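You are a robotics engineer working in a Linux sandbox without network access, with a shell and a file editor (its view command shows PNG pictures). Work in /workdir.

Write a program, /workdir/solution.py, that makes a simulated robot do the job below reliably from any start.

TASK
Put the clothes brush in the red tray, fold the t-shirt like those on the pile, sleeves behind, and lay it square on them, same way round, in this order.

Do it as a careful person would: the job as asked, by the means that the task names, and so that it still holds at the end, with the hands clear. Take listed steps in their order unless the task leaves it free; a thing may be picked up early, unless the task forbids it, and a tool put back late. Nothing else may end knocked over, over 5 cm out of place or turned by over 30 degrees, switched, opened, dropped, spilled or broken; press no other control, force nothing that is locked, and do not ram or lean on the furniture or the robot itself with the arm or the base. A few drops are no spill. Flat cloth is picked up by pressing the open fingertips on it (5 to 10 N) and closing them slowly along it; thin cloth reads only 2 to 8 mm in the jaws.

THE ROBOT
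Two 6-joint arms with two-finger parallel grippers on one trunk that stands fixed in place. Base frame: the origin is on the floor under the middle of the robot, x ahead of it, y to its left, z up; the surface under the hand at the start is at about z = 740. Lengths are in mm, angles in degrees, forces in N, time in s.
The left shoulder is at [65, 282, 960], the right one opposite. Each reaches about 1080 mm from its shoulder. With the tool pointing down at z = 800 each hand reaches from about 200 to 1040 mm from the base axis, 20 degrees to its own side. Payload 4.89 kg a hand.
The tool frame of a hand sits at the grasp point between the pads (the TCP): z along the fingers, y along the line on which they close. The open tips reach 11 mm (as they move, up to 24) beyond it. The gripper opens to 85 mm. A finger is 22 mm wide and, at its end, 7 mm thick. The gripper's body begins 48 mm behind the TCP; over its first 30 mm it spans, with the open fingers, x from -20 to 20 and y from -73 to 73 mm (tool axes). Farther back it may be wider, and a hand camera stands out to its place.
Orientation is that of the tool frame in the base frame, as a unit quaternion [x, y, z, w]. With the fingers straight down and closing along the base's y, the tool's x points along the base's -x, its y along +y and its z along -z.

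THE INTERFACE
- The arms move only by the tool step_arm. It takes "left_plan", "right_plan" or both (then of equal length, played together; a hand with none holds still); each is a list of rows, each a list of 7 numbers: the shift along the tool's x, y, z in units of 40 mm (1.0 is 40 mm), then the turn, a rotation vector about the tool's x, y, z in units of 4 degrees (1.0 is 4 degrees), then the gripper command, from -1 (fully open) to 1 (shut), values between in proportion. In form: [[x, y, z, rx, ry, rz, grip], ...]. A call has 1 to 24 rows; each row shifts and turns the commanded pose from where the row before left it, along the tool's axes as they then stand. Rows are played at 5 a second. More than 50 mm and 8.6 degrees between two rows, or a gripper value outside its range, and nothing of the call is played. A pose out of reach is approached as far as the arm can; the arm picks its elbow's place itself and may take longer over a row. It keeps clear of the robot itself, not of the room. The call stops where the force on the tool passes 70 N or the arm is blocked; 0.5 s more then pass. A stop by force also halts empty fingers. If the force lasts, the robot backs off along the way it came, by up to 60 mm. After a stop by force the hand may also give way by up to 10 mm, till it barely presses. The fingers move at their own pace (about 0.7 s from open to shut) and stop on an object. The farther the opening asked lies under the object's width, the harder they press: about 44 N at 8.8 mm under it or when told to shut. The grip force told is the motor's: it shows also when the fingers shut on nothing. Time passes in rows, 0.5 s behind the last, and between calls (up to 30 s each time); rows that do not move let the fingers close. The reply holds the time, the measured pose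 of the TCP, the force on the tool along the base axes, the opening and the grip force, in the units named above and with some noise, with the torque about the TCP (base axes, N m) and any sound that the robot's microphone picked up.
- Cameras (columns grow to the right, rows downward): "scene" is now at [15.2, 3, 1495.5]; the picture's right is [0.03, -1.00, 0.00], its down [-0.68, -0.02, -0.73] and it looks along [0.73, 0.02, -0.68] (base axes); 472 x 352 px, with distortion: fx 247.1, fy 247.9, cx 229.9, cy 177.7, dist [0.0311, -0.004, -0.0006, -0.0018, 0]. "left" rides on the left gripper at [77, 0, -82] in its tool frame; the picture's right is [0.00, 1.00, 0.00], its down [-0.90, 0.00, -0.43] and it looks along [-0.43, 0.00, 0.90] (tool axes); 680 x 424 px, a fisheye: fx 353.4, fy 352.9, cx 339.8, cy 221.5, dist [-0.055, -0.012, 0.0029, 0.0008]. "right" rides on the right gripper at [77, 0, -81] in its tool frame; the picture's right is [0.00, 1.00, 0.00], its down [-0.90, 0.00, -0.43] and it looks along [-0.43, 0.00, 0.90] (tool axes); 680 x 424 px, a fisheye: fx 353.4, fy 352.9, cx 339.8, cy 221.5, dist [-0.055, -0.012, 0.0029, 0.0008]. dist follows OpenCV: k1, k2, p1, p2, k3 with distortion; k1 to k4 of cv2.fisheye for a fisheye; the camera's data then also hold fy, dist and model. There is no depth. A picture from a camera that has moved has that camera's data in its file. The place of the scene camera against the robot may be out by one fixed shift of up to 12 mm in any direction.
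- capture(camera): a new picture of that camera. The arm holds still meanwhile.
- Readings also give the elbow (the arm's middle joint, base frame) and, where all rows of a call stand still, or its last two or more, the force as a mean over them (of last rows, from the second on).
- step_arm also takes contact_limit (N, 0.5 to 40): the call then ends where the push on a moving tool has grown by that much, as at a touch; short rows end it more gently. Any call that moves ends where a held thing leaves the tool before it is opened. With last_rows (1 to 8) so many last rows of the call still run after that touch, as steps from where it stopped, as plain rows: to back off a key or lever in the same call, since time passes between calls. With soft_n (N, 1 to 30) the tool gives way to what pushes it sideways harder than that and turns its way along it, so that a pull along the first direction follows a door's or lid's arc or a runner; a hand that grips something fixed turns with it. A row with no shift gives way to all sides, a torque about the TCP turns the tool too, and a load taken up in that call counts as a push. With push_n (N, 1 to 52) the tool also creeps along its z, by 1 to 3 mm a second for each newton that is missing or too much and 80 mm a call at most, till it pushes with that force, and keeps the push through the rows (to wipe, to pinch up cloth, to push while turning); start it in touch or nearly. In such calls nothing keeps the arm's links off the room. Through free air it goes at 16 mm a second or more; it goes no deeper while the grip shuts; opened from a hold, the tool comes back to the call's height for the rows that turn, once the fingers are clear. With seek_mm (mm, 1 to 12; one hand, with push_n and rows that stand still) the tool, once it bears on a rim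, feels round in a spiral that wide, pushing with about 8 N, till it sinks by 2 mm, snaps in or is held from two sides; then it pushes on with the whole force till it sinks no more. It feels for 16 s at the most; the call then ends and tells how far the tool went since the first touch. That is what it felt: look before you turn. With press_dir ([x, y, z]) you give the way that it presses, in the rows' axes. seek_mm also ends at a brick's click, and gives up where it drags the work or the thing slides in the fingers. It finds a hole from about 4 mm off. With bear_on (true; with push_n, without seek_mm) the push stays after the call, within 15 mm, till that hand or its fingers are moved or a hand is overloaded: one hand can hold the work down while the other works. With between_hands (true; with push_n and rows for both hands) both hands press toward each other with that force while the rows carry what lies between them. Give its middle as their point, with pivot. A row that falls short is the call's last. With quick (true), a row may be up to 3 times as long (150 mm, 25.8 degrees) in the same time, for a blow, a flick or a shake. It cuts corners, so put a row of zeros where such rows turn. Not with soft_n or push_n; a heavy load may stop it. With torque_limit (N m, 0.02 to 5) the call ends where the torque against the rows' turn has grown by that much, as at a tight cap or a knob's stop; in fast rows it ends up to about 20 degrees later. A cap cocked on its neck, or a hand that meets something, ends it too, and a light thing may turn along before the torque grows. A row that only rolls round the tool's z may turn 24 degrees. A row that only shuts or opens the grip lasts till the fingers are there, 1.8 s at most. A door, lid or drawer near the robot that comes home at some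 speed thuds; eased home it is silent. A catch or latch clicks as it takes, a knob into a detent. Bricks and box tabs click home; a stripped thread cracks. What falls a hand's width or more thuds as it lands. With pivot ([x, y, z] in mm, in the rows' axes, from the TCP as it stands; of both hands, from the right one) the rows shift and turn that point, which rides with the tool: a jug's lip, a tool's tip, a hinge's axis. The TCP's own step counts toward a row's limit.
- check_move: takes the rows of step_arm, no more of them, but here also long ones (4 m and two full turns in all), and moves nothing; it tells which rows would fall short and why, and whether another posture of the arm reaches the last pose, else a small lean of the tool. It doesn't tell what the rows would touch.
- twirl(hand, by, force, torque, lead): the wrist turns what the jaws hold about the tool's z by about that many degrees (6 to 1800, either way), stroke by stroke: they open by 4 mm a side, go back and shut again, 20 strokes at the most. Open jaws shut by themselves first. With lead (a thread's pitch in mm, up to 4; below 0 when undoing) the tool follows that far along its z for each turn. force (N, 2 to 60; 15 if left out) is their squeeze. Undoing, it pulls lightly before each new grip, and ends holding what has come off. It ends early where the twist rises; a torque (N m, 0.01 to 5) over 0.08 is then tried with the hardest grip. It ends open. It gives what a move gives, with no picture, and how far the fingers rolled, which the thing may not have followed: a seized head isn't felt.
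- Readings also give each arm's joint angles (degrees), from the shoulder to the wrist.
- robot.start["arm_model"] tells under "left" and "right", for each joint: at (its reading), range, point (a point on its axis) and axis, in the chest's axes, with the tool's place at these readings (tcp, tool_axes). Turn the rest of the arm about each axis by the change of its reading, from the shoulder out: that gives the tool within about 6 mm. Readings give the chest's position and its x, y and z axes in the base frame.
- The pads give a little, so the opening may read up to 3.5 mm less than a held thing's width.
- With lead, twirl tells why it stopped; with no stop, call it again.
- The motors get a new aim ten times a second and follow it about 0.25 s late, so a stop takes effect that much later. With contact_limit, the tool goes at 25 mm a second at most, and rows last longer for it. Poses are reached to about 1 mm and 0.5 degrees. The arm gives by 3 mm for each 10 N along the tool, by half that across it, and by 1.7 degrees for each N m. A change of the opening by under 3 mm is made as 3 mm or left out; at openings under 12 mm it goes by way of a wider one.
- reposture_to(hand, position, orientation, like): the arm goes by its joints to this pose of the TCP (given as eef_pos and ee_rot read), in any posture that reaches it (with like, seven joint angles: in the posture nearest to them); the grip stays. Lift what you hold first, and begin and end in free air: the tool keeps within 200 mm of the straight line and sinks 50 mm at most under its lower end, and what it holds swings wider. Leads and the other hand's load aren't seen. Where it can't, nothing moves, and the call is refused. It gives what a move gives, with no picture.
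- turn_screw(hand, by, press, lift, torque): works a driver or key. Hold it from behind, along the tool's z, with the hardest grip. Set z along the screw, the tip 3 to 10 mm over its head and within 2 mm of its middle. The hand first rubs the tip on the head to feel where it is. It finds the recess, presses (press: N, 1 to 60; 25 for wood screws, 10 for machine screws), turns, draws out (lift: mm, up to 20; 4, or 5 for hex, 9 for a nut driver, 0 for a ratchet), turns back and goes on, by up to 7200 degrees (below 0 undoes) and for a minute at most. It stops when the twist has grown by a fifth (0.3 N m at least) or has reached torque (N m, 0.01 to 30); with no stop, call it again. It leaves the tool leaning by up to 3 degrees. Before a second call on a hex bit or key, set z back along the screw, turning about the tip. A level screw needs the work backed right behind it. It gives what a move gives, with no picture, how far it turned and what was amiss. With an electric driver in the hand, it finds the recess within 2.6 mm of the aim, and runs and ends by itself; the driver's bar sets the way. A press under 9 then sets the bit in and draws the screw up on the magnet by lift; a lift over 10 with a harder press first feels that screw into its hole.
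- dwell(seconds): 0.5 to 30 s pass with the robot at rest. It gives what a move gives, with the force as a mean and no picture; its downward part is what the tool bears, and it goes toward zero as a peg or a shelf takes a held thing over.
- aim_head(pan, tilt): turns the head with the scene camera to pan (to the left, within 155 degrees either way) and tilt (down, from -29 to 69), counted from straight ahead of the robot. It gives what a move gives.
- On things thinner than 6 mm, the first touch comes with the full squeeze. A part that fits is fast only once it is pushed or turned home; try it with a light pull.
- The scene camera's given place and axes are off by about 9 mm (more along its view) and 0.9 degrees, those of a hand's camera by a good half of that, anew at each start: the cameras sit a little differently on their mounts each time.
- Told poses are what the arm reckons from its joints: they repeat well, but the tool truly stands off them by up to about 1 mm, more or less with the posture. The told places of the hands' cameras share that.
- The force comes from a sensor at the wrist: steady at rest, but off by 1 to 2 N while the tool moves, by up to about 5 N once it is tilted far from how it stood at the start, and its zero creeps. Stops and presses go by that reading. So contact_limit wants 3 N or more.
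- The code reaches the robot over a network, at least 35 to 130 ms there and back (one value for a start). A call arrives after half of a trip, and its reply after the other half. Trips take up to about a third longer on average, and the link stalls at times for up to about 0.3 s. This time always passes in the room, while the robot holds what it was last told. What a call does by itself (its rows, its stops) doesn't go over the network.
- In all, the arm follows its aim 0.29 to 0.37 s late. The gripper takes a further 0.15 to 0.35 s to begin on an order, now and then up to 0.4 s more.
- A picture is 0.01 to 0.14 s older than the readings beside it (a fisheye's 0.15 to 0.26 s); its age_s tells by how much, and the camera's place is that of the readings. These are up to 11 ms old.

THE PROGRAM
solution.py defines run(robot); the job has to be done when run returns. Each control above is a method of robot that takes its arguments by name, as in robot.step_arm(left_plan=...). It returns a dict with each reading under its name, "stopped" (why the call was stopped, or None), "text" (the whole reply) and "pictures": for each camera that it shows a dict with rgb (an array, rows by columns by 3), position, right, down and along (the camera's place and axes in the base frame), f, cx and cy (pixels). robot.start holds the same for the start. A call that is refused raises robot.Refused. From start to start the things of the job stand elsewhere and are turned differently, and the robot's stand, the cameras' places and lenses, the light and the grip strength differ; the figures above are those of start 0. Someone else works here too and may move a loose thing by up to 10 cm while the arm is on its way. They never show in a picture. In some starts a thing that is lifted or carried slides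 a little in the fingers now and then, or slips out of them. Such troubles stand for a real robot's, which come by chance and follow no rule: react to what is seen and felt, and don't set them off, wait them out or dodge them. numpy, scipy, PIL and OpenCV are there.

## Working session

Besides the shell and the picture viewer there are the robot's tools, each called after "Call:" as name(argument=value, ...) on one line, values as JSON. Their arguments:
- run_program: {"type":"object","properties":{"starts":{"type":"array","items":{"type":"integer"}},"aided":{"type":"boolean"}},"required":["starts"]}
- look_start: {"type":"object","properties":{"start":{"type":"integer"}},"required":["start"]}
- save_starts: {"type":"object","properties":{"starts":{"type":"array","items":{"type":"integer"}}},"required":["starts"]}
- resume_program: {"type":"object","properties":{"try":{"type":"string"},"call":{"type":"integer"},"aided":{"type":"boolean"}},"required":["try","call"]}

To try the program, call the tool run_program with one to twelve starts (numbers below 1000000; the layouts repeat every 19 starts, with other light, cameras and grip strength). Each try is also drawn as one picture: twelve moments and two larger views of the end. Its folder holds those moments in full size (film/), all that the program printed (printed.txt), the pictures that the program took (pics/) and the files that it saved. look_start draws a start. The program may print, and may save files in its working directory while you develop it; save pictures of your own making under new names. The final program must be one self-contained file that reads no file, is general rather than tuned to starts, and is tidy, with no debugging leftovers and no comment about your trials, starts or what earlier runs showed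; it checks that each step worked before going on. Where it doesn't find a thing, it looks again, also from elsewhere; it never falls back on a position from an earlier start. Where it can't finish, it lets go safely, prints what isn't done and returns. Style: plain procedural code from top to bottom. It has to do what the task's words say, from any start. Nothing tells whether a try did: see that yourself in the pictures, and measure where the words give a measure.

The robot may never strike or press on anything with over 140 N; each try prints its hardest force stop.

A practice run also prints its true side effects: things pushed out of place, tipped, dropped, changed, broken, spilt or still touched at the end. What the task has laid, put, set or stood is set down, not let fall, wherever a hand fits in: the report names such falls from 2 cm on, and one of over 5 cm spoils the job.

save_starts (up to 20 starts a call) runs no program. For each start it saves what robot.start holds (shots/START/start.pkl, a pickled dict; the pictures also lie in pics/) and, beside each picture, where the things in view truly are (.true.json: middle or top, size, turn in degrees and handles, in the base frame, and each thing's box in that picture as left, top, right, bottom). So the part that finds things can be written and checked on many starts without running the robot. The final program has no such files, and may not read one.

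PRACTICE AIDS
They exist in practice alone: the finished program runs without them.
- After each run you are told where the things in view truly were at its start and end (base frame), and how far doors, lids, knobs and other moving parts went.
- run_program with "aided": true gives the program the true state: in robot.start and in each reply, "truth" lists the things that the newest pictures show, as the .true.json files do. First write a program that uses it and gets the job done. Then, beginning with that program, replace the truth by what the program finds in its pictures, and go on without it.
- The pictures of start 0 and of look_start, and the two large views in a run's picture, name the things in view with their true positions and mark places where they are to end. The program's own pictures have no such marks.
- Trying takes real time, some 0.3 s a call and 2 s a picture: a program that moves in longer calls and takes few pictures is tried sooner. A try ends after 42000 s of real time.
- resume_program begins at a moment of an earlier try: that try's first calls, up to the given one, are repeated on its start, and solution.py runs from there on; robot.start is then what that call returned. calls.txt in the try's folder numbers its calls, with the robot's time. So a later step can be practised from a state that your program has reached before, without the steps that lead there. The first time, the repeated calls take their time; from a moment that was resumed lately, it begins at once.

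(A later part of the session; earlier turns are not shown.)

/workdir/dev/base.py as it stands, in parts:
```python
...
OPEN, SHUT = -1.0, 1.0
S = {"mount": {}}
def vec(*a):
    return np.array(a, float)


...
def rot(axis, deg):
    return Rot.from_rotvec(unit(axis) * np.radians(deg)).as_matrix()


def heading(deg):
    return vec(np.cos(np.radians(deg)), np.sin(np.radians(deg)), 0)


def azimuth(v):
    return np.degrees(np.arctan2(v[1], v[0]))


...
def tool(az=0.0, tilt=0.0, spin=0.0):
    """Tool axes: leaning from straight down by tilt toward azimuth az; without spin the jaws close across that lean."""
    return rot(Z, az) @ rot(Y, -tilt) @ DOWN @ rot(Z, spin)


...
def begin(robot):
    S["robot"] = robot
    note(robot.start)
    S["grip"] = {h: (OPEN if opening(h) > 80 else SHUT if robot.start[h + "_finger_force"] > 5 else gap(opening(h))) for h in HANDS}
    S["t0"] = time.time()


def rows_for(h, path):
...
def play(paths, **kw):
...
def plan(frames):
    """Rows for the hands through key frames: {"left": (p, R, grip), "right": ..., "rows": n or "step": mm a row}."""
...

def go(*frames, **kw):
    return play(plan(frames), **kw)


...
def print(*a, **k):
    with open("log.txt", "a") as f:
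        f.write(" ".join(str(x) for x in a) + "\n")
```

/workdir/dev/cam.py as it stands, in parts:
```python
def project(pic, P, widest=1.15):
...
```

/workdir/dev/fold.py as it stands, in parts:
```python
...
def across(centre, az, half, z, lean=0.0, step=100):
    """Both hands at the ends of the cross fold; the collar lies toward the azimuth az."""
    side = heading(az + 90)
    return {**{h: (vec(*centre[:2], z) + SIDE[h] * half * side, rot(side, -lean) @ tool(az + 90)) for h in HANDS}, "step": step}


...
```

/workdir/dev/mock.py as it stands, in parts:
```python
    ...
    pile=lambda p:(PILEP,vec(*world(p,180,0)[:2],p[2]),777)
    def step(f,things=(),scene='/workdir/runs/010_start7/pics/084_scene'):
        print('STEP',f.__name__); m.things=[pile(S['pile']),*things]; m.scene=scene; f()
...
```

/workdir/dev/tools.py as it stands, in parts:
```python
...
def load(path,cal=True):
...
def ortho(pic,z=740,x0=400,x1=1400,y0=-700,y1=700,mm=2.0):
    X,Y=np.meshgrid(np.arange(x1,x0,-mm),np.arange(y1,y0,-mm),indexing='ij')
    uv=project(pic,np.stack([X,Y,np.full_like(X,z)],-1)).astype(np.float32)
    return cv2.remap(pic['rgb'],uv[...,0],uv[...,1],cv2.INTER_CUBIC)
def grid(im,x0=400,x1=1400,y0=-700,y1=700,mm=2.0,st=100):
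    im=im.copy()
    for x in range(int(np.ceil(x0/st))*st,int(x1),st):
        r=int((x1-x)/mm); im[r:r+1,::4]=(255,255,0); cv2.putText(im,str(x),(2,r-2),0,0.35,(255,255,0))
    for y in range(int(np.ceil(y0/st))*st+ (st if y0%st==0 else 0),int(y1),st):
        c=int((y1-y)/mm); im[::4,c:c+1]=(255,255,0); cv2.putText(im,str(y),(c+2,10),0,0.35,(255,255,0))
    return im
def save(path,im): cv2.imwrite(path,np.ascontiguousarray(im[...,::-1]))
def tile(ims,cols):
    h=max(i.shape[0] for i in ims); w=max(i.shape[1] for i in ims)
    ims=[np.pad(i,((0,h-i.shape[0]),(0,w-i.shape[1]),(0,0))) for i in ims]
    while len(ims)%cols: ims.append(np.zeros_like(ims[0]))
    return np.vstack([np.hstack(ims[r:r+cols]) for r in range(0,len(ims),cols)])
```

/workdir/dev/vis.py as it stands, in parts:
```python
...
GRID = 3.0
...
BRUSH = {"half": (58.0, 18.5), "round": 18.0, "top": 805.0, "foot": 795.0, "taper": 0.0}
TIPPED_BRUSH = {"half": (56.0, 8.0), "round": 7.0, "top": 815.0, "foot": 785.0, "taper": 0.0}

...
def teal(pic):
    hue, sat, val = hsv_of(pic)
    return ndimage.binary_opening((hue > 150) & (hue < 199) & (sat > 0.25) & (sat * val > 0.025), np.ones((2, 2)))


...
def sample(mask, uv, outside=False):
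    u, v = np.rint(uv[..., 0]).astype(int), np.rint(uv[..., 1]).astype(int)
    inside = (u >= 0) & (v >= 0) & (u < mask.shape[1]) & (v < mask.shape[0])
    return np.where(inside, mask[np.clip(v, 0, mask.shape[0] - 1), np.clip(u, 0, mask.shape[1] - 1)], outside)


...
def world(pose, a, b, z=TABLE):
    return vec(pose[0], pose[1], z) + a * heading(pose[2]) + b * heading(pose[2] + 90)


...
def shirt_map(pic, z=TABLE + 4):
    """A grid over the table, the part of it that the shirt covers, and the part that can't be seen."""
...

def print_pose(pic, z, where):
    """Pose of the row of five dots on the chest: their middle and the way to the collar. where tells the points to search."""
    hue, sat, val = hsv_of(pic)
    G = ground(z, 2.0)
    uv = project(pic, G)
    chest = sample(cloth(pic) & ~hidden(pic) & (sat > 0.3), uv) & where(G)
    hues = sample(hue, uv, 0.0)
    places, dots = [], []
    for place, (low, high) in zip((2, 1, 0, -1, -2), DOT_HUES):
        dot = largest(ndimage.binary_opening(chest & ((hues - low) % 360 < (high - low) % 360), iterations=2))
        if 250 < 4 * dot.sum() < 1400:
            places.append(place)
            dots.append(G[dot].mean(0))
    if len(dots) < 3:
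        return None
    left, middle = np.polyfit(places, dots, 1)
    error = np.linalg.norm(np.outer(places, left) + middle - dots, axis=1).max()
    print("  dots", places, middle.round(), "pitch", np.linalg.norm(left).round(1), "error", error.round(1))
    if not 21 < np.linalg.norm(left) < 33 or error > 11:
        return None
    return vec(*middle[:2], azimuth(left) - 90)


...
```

View /workdir/v/a.png

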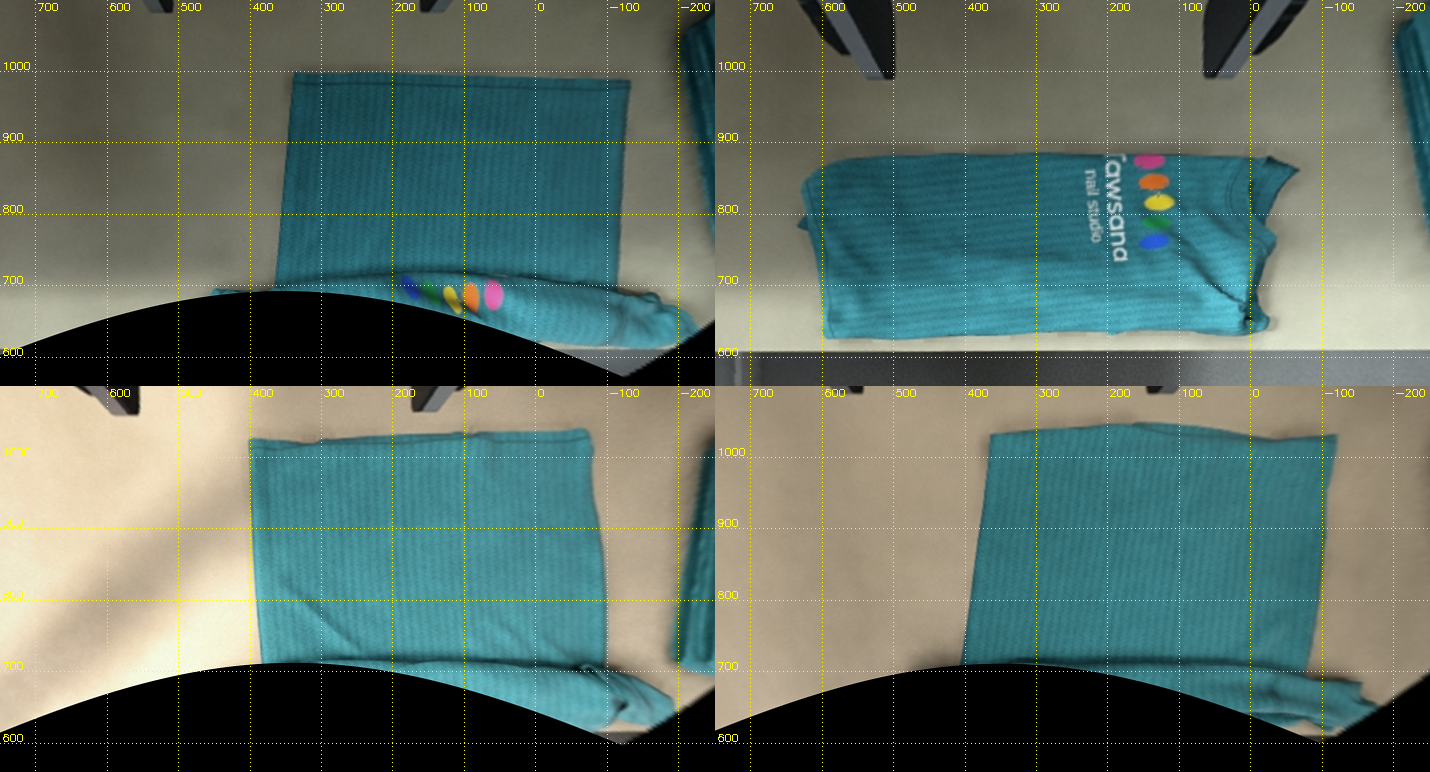

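```bash
cd /workdir/dev; cp unf.py unf_old.py; cp fold.py fold_old.py; python3 - <<'E'
s=open('base.py').read()
s=s.replace('''def go(*frames, **kw):
    return play(plan(frames), **kw)''','''def go(*frames, **kw):
    return play(plan([{"step": 40.0, **f} for f in frames] if kw else frames), **kw)''')
open('base.py','w').write(s)
E
cat > e11.py <<'E'


def run(robot):
    np.set_printoptions(suppress=True, linewidth=200)
    begin(robot)
    go({"right": (vec(640, 100, 1080), tool(0), SHUT), "left": (vec(880, 400, 1080), tool(0), SHUT)})
    for half, y in ((105, 315), (124, 315), (112, 285)):
        m = vec(770, y)
        go(across(m, -90, half, 900))
        go(across(m, -90, half, 810))
        for name, frames in {
            "old": [across(m - (0, 200), -90, half, 1030, 0, 60), across(vec(760, 60), -75, half, 1170, 0, 60)],
            "a": [across(m - (0, 130), -85, half, 950, 0, 60), across(vec(770, 130), -65, half, 1170, 0, 60), across(vec(780, -40), -45, half, 1170, 0, 70)],
            "b": [across(m - (0, 130), -90, half, 950, 0, 60), across(vec(760, 160), -75, half, 1170, 0, 60), across(vec(760, 100), -55, half, 1170, 0, 60), across(vec(780, -40), -45, half, 1170, 0, 70)],
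            "c": [across(m - (0, 100), -90, half, 930, 0, 60), across(vec(740, 200), -90, half, 1170, 0, 60), across(vec(740, 150), -50, half, 1170, 0, 60), across(vec(780, -40), -35, half, 1170, 0, 70)],
        }.items():
            r = robot.check_move(**{h + "_plan": rows_for(h, p) for h, p in plan(frames).items()})
            print(half, y, name, r["text"][:400].replace("\n", " / "))
E
./mk.sh base.py cam.py vis.py rig.py unf.py fold.py e11.py
```

```text
(no output)
```

Call:
run_program(starts=[0], aided=true)

```text
start 0: the program ran to its end; ended at 12 s after 19 calls; force stops 0; side effects: none; picture: runs/015_start0/film.png
truly, at the start (base frame, mm): clothes brush middle [912.0, -353.0, 795.0], turned -80.0 degrees; tee caddy top [804.0, 438.0, 744.0], turned -97.0 degrees; teal t-shirt middle [847.0, -29.0, 784.0], its own corners (two of the hem, then the upper outer ends) [[855.0, -122.0, 743.0], [829.0, -18.0, 742.0], [972.0, -109.0, 752.0], [788.0, -97.0, 741.0]], the middle of its top edge [879.0, 81.0, 744.0], 12% lying open; red tray middle [804.0, 438.0, 757.0], turned -97.0 degrees; folded teal t-shirt middle [922.0, -371.0, 769.0], turned -94.0 degrees; folded teal t-shirt middle [916.0, -365.0, 750.0], turned -96.0 degrees
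truly, at the end (base frame, mm): clothes brush middle [912.0, -353.0, 795.0], turned -80.0 degrees; tee caddy top [804.0, 438.0, 744.0], turned -97.0 degrees; teal t-shirt middle [847.0, -29.0, 784.0], its own corners (two of the hem, then the upper outer ends) [[855.0, -122.0, 743.0], [829.0, -18.0, 742.0], [972.0, -109.0, 752.0], [788.0, -97.0, 741.0]], the middle of its top edge [879.0, 81.0, 744.0], 12% lying open; red tray middle [804.0, 438.0, 757.0], turned -97.0 degrees; cap board middle [940.0, 240.0, 407.0], turned -90.0 degrees
```

```bash
cd /workdir; cat runs/015_start0/log.txt; tail -5 runs/015_start0/printed.txt
```

```text
   rows 5 quick True took 2.0 miss 1 
   rows 3 quick True took 1.6 miss 1 
   rows 1 quick True took 1.9 miss 1 
105 315 old left hand would fall short: row 5, 6 (row 5: the arm would meet the other arm; short by 17.0 mm and 1.0 degrees; another posture of the arm reaches the last pose)
105 315 a every row is in reach
105 315 b every row is in reach
105 315 c every row is in reach
   rows 1 quick True took 2.3 miss 2 
   rows 1 quick True took 0.9 miss 2 
124 315 old every row is in reach
124 315 a every row is in reach
124 315 b every row is in reach
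124 315 c every row is in reach
   rows 1 quick True took 1.5 miss 2 
   rows 1 quick True took 0.9 miss 2 
112 285 old every row is in reach
112 285 a every row is in reach
112 285 b every row is in reach
112 285 c every row is in reach
```

```bash
cd /workdir/dev; python3 - <<'E'
s=open('vis.py').read()
i=s.index('def print_pose(')
s=s[:i]+'''def along(line, step):
    """Evenly spaced points of a polyline, and their normals to the left."""
    t = np.append(0, np.cumsum(np.linalg.norm(np.diff(line, axis=0), axis=1)))
    P = np.column_stack([np.interp(np.arange(0, t[-1], step), t, c) for c in line.T])
    d = np.gradient(P, axis=0)
    return P, d[:, ::-1] * (-1, 1) / np.linalg.norm(d, axis=1, keepdims=True)


def on_cloth(pose, a, b):
    """Like world, for a pose whose fourth number is the shear of the fabric."""
    return world(pose, a, b + pose[3] * a)


def match(pic, line, az, spread):
    """Pose of a piece of the shirt's outline, which has the cloth on its left, turned to about az; or None."""
    G, shirt, unseen = shirt_map(pic)
    if not shirt.any():
        return None
    rim = shirt & ndimage.binary_dilation(~shirt & ~unseen)
    depth = GRID * np.where(shirt, ndimage.distance_transform_edt(~ndimage.binary_dilation(rim) | shirt & rim.any() | unseen) * 0 + ndimage.distance_transform_edt(~rim) + 0.5, 0.5 - ndimage.distance_transform_edt(~rim))
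    depth = ndimage.gaussian_filter(depth, 0.7)

    def at(grid, P, order):
        return ndimage.map_coordinates(grid, np.moveaxis((P[..., :2] - G[0, 0, :2]) / GRID, -1, 0), order=order, mode="nearest")

    P, normal = along(line, 8.0)
    spots = G[ndimage.binary_dilation(rim, iterations=3)][::5, :2]
    best = (99.0, None)
    for turn in np.arange(az - spread, az + spread + 1, 3.0):
        R = rot(Z, turn)[:2, :2]
        cost = np.zeros(len(spots))
        for inset in (-7, 7):
            Q = spots[:, None] + (P + inset * normal) @ R.T
            cost += np.where(at(unseen, Q, 0), 7, np.minimum(np.abs(at(depth, Q, 0) - inset), 12)).mean(1)
        best = min(best, (cost.min(), (*spots[cost.argmin()], turn, 0.0)))

    def errors(q):
        return at(depth, on_cloth(q, P[:, :1], P[:, 1:]), 1)

    pose = optimize.least_squares(lambda q: np.append(errors(q), 30 * q[3]), best[1], loss="cauchy", f_scale=3, x_scale=(1, 1, 0.5, 0.01)).x
    share = np.mean((np.abs(errors(pose)) < 5) & ~at(unseen, on_cloth(pose, P[:, :1], P[:, 1:]), 0))
    print("  match", pose.round(2), "cost", round(best[0], 1), "share", share.round(2), "rms", np.sqrt(np.mean(np.minimum(errors(pose) ** 2, 100))).round(1))
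    S["match"] = pose
    return pose if share > 0.8 else None


'''+s[i:]
s=s.replace('''ndimage.distance_transform_edt(~ndimage.binary_dilation(rim) | shirt & rim.any() | unseen) * 0 + ''','')
s=s.replace('''TIPPED_BRUSH =''','''NECKLINE = np.array([(-78, -240), (-56, -201), (-35, -141), (-16, -88), (0, -75), (-12, -55), (-19, -30), (-21, 0), (-19, 30), (-12, 55)], float)
HEM_CORNER = np.array([(0, 330), (0, 0), (230, -6)], float)
TIPPED_BRUSH =''')
open('vis.py','w').write(s)
E
cat > /tmp/t.py <<'E'
import sys,glob,time; sys.path.insert(0,'/workdir/dev')
from tools import *
np.set_printoptions(suppress=True)
ims=[]
def pile_of(run):
    for l in open(f'/workdir/runs/{run}/log.txt'):
        if l.startswith('found'): return np.array(l[l.index('[')+1:l.index(']')].split(),float)
mir=lambda L:(L*(1,-1))[::-1]
for f,line,az in (('014_start0/pics/110_left',NECKLINE,-135),('014_start3/pics/111_left',NECKLINE,-135),('014_start9/pics/096_left',NECKLINE,-135),
   ('014_start5/pics/097_right',mir(NECKLINE),135),('014_start7/pics/132_right',mir(NECKLINE),135),('014_start16/pics/126_right',mir(NECKLINE),135),
   ('014_start5/pics/097_right',NECKLINE,-135),('014_start7/pics/132_right',NECKLINE,-135),('014_start16/pics/126_right',NECKLINE,-135),
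   ('014_start16/pics/135_left',HEM_CORNER,180),('014_start3/pics/120_left',mir(HEM_CORNER),0),('014_start9/pics/096_left',mir(NECKLINE),135)):
    pic=load('/workdir/runs/'+f); S['pile']=pile_of(f.split('/')[0])
    t=time.time(); r=match(pic,line,az,36); print(f,r is not None,round(time.time()-t,2))
    im=grid(ortho(pic,744,560,1100,-300,700,2),560,1100,-300,700,2)
    P=on_cloth(S['match'],line[:,:1],line[:,1:])
    cv2.polylines(im,[np.stack([(700-P[:,1])/2,(1100-P[:,0])/2],1).astype(np.int32)],False,(0,255,0) if r is not None else (255,0,0),1)
    ims.append(im)
save('/workdir/v/a.png',tile(ims,3))
E
python3 /tmp/t.py
```

```text
  match [ 777.58   95.59 -140.51   -0.07] cost 13.4 share 0.54 rms 6.8
014_start0/pics/110_left False 0.1
  match [ 685.83  128.23 -161.85   -2.09] cost 12.6 share 0.66 rms 5.0
014_start3/pics/111_left False 0.09
  match [ 701.45   -9.36 -155.83    0.12] cost 9.3 share 0.78 rms 4.3
014_start9/pics/096_left False 0.09
  match [693.04 409.46 158.78  -0.02] cost 8.6 share 0.66 rms 5.5
014_start5/pics/097_right False 0.1
  match [727.36 420.84 149.64  -0.02] cost 9.2 share 0.71 rms 4.1
014_start7/pics/132_right False 0.11
  match [705.98 431.55 151.29   0.03] cost 9.3 share 0.61 rms 5.8
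014_start16/pics/126_right False 0.1
  match [ 676.47  116.6  -165.37    0.04] cost 10.1 share 0.61 rms 6.0
014_start5/pics/097_right False 0.1
  match [ 655.42  198.47 -184.7     0.03] cost 12.1 share 0.8 rms 4.3
014_start7/pics/132_right True 0.11
  match [ 653.27  122.56 -170.7     0.04] cost 9.4 share 0.63 rms 5.7
014_start16/pics/126_right False 0.11
  match [1000.35  339.65  178.78   -0.04] cost 6.1 share 1.0 rms 1.2
014_start16/pics/135_left True 0.14
  match [645.28 370.93   5.19  -0.17] cost 11.1 share 0.83 rms 3.8
014_start3/pics/120_left True 0.2
  match [1029.86  452.48  108.87    0.  ] cost 11.1 share 0.59 rms 6.0
014_start9/pics/096_left False 0.1
```

View /workdir/v/a.png

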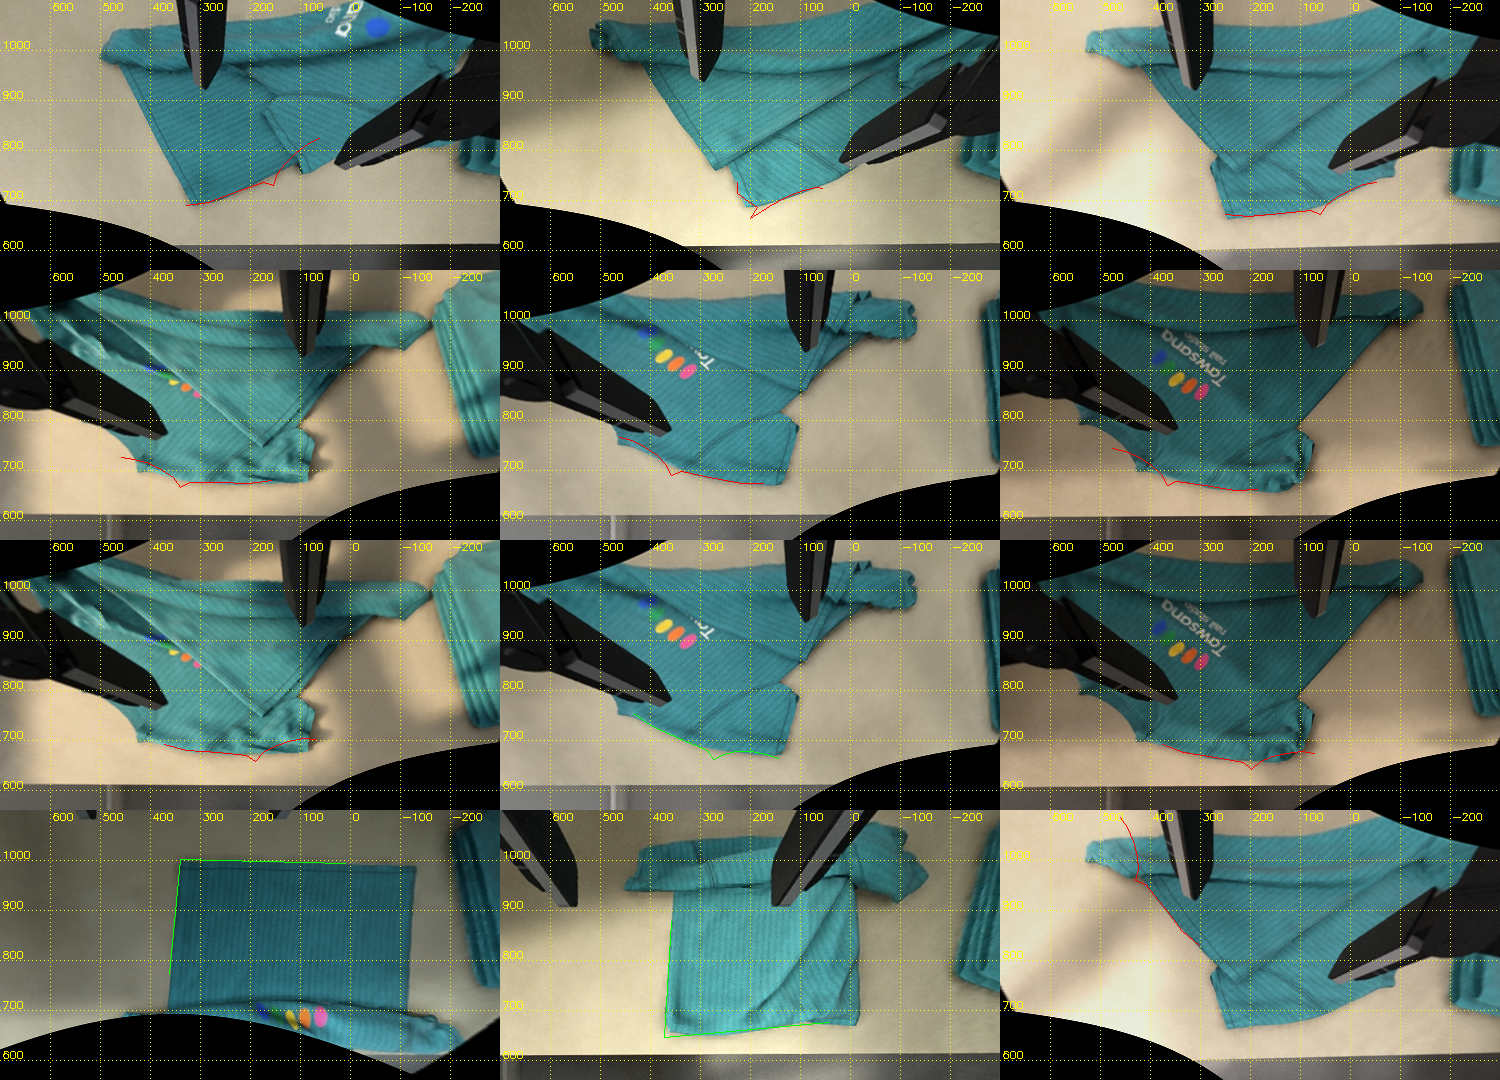

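```bash
cd /workdir/dev; python3 - <<'E'
s=open('vis.py').read()
i=s.index('def along('); j=s.index('def print_pose(')
s=s[:i]+'''def trace(line):
    """Points along a polyline, denser where its corners are close, and their normals to the left."""
    P = np.vstack([np.linspace(a, b, max(5, int(np.linalg.norm(b - a) / 14)), endpoint=False) for a, b in zip(line, line[1:])])
    d = np.gradient(P, axis=0)
    return P, d[:, ::-1] * (-1, 1) / np.linalg.norm(d, axis=1, keepdims=True)


def on_cloth(pose, a, b):
    """Like world, for a pose whose fourth number is the shear of the fabric."""
    return world(pose, a, b + pose[3] * a)


def match(pic, line, az, spread):
    """Pose of a piece of the shirt's outline, which has the cloth on its left and is turned to about az; or None."""
    G, shirt, unseen = shirt_map(pic)
    rim = shirt & ndimage.binary_dilation(~shirt & ~unseen)
    if not rim.any():
        return None
    distance = ndimage.distance_transform_edt(~rim)
    depth = GRID * ndimage.gaussian_filter(np.where(shirt, 0.5 + distance, 0.5 - distance), 0.6)
    P, normal = trace(line)

    def at(grid, Q):
        return ndimage.map_coordinates(grid, np.moveaxis((Q[..., :2] - G[0, 0, :2]) / GRID, -1, 0), order=1, mode="nearest")

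    def errors(q):
        Q = on_cloth(q, P[:, :1], P[:, 1:])
        return np.append(np.where(at(1.0 * unseen, Q) > 0.5, 3.5, at(depth, Q)), 60 * q[3])

    spots, guesses = G[distance < 3][::3, :2], []
    for turn in np.arange(az - spread, az + spread + 1, 3.0):
        cost = sum(np.minimum(np.abs(at(depth, spots[:, None] + (P + inset * normal) @ rot(Z, turn)[:2, :2].T) - inset), 9).mean(1) for inset in (-6, 6))
        guesses.append((cost.min(), (*spots[cost.argmin()], turn, 0.0)))
    fits = [optimize.least_squares(errors, guess, loss="cauchy", f_scale=3, x_scale=(1, 1, 0.5, 0.01)) for _, guess in sorted(guesses)[:10]]
    fit = min(fits, key=lambda f: f.cost)
    rms = np.sqrt(np.mean(np.minimum(fit.fun**2, 100)))
    print("  match", fit.x.round(2), "rms", rms.round(1), "others", sorted({round(float(np.sqrt(np.mean(np.minimum(f.fun**2, 100)))), 1) for f in fits}))
    S["match"] = fit.x
    return fit.x if rms < 3.0 else None


'''+s[j:]
s=s.replace('''NECKLINE = np.array([(-78, -240), (-56, -201), (-35, -141), (-16, -88), (0, -75), (-12, -55), (-19, -30), (-21, 0), (-19, 30), (-12, 55)], float)''',
'''NECKLINE = np.array([(-105, -280), (-56, -201), (-35, -141), (-16, -88), (-1, -75), (-12, -57), (-19, -30), (-21, 5), (-16, 45)], float)''')
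open('vis.py','w').write(s)
E
python3 /tmp/t.py
```

```text
  match [ 707.09  207.6  -160.18   -1.52] rms 5.5 others [5.4, 5.5, 6.5, 6.8, 6.9, 7.3, 7.5, 7.6]
014_start0/pics/110_left False 0.49
  match [ 784.23  -28.91 -136.98   -0.18] rms 3.9 others [3.4, 3.8, 3.9, 4.4, 5.2, 5.4, 5.6, 5.7, 6.0]
014_start3/pics/111_left False 0.3
  match [ 637.14 -690.07 -194.78    0.  ] rms 3.5 others [3.5, 4.2, 4.3, 4.4, 4.5, 5.4, 5.9, 6.5]
014_start9/pics/096_left False 0.24
  match [677.89 391.97 165.68  -0.46] rms 5.7 others [5.7, 5.9, 6.0]
014_start5/pics/097_right False 0.24
  match [787.43 487.25 136.1    0.02] rms 3.3 others [3.3, 3.9, 4.5, 4.7, 5.1, 5.2, 5.7, 6.1]
014_start7/pics/132_right False 0.27
  match [744.66 479.13 139.1    0.29] rms 2.2 others [2.2, 5.8, 6.0, 6.2]
014_start16/pics/126_right True 0.23
  match [ 655.67  240.19 -183.54   -0.01] rms 5.9 others [5.9, 6.0, 6.3, 6.5, 6.7, 7.1, 7.2]
014_start5/pics/097_right False 0.22
  match [ 945.38  -74.29 -181.32    0.  ] rms 5.2 others [5.2, 6.1, 6.2, 7.0]
014_start7/pics/132_right False 0.23
  match [ 666.18   74.22 -164.12    0.03] rms 4.8 others [4.8, 5.7, 6.1, 6.2, 6.3, 6.5]
014_start16/pics/126_right False 0.26
  match [1000.57  339.76  178.7    -0.04] rms 1.4 others [1.4]
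014_start16/pics/135_left True 0.15
  match [645.57 371.12   5.42  -0.18] rms 4.0 others [4.0, 5.9, 6.8, 7.2]
014_start3/pics/120_left False 0.21
  match [658.51 232.81 176.09   0.01] rms 6.4 others [6.3, 6.4, 6.9, 7.2]
014_start9/pics/096_left False 0.24
```

View /workdir/v/a.png

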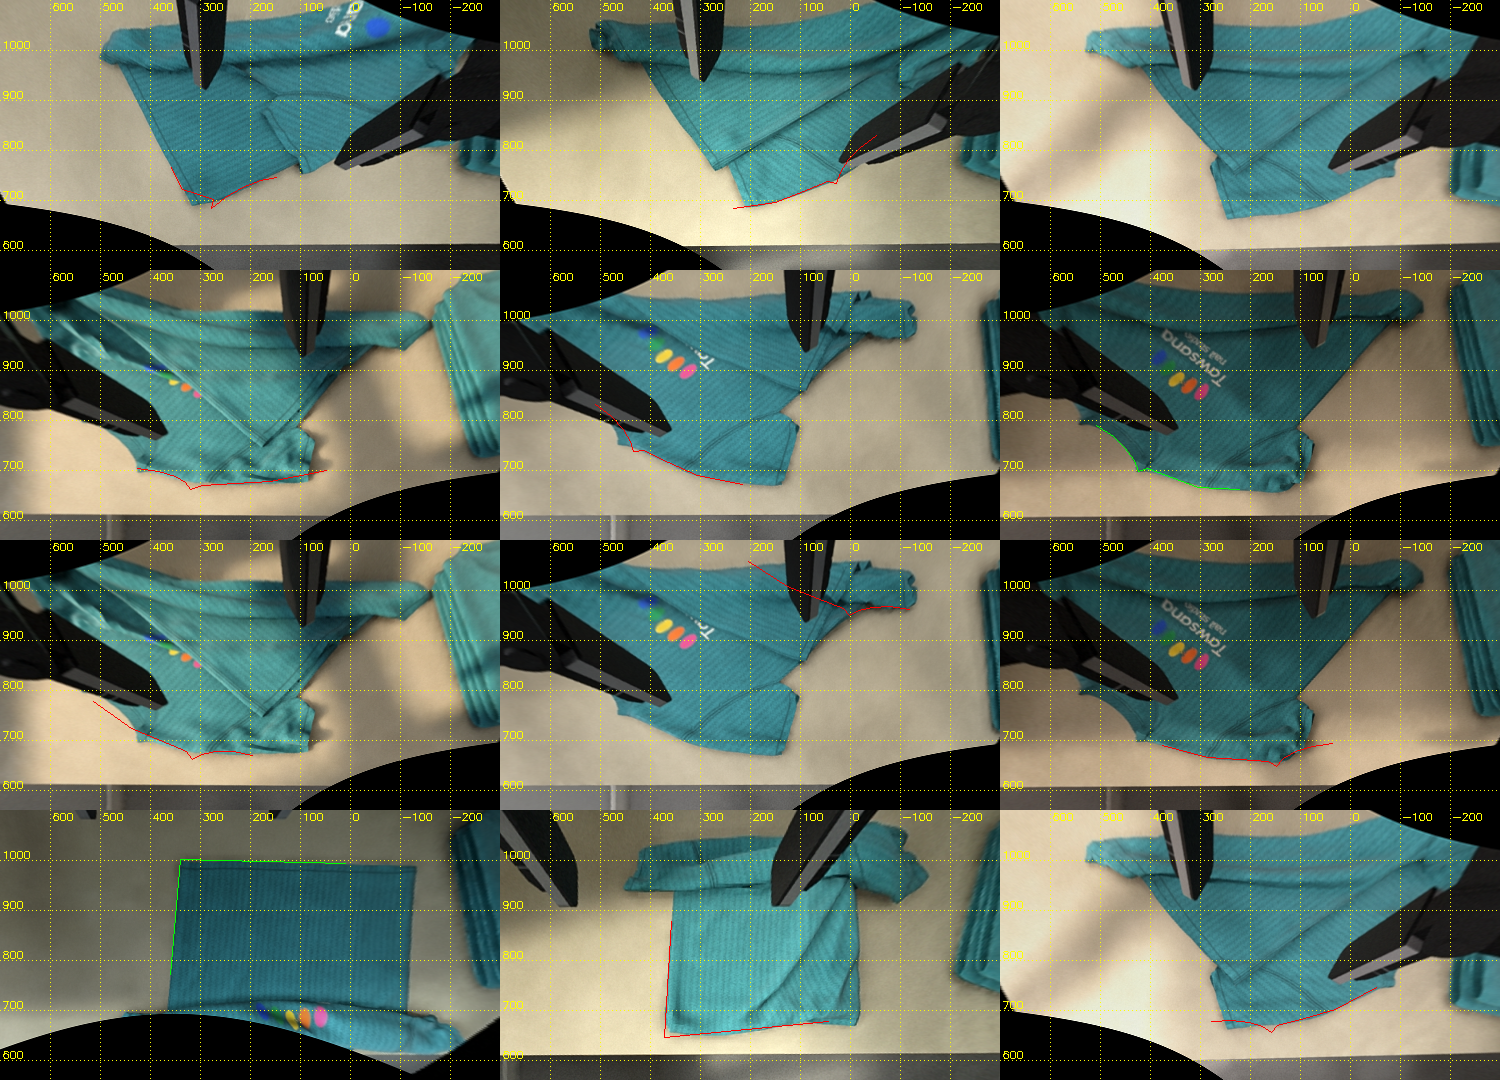

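```bash
cd /workdir/dev; cat > /tmp/t2.py <<'E'
import sys,glob,time; sys.path.insert(0,'/workdir/dev')
from tools import *
ims=[]
def pile_of(run):
    for l in open(f'/workdir/runs/{run}/log.txt'):
        if l.startswith('found'): return np.array(l[l.index('[')+1:l.index(']')].split(),float)
for f,y0 in (('014_start5/pics/097_right',200),('014_start16/pics/126_right',200),('014_start9/pics/096_left',-200),('014_start7/pics/132_right',200)):
    pic=load('/workdir/runs/'+f); S['pile']=pile_of(f.split('/')[0])
    G,shirt,unseen=shirt_map(pic)
    im=ortho(pic,744,630,880,y0,y0+420,0.6); im=np.clip(im*(140/im.mean()),0,255).astype(np.uint8)
    rim = shirt & ndimage.binary_dilation(~shirt & ~unseen)
    for m,c in ((rim,(255,0,0)),(unseen&~ndimage.binary_erosion(unseen),(255,255,0))):
        for p in G[m]: cv2.circle(im,(int((y0+420-p[1])/0.6),int((880-p[0])/0.6)),1,c,-1)
    ims.append(im)
save('/workdir/v/a.png',tile(ims,2))
E
python3 /tmp/t2.py
```

```text
(no output)
```

View /workdir/v/a.png

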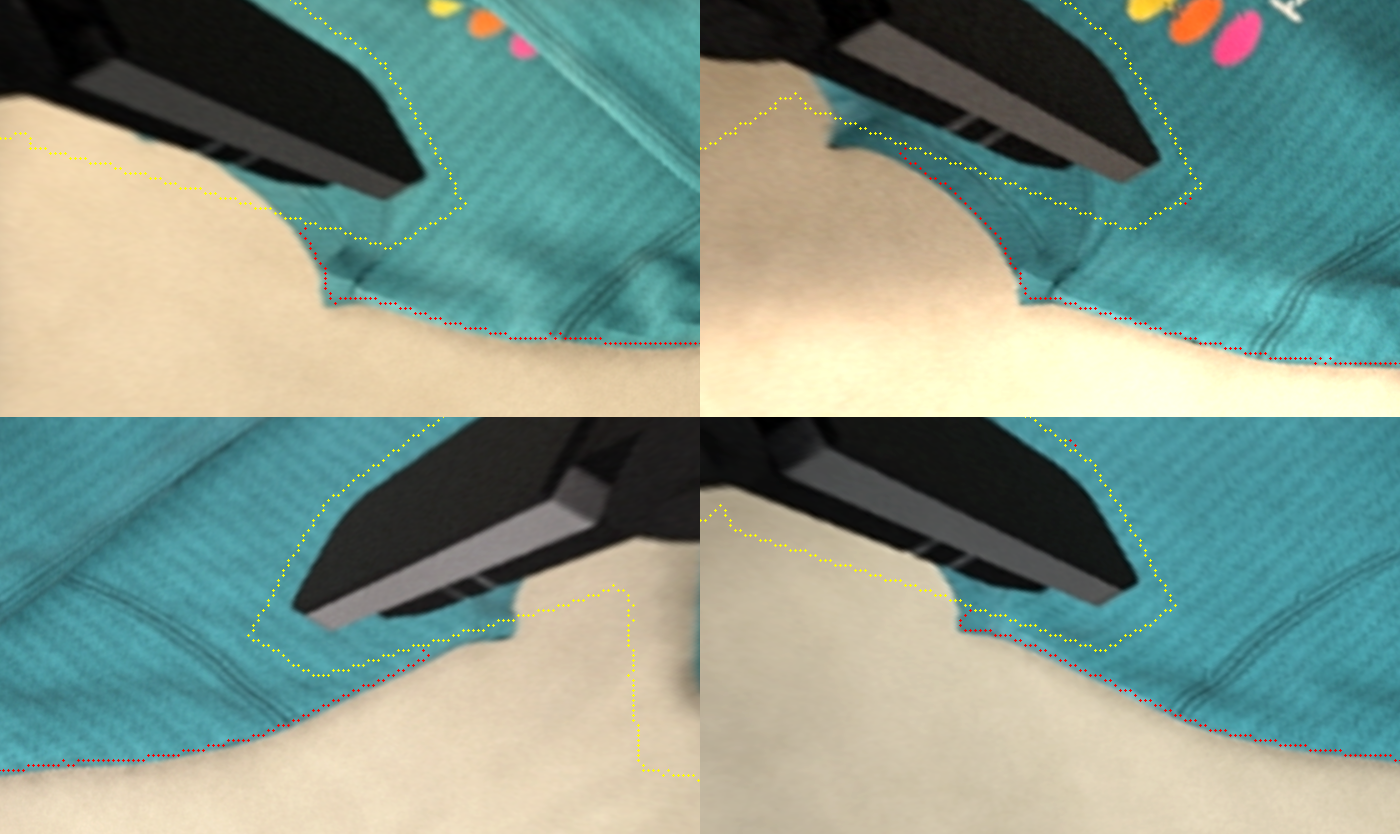

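```bash
cd /workdir/dev; cat > /tmp/t2.py <<'E'
import sys,glob,time; sys.path.insert(0,'/workdir/dev')
from tools import *
np.set_printoptions(suppress=True,linewidth=200)
t1,t2=vec(698.2,427.4),vec(791.8,542)
for f,t1,az in (('014_start16/pics/126_right',t1,azimuth(t2-t1)+90),('014_start5/pics/097_right',vec(696.4,424.4),141),('014_start7/pics/132_right',vec(751.6,464),135)):
    pic=load('/workdir/runs/'+f)
    pose=vec(*(t1-74*heading(az+90)[:2]),az)
    out=[]
    for b in (-60,-45,-30,0,30,45,57,66,74,80,88,110,141,170,201,230,260,280,310):
        a=np.arange(10,-160,-0.5); m=sample(teal(pic),project(pic,world(pose,a[:,None],b,744)))
        out.append(a[m.argmax()])
    print(round(az),out)
E
python3 /tmp/t2.py | sed 's/np.float64//g; s/[()]//g'
```

```text
141 [-12.5, -18.0, -21.5, -24.5, -22.5, -17.5, -14.0, -10.5, -2.5, -5.0, -14.0, -24.0, -37.0, -49.5, -63.0, -82.5, -104.0, -119.5, -138.0]
141 [-112.0, -114.0, -28.0, -27.5, -25.0, -20.0, -16.5, -8.0, -3.0, -7.5, -16.5, -26.5, -38.5, -53.5, -77.0, -96.0, -121.5, -139.0, 10.0]
135 [-88.0, -92.0, -93.5, -100.0, -106.0, -18.0, -14.0, -8.5, -1.0, -5.0, -12.0, -23.0, -33.0, -44.0, -55.5, -68.5, -88.5, -103.0, -127.0]
```

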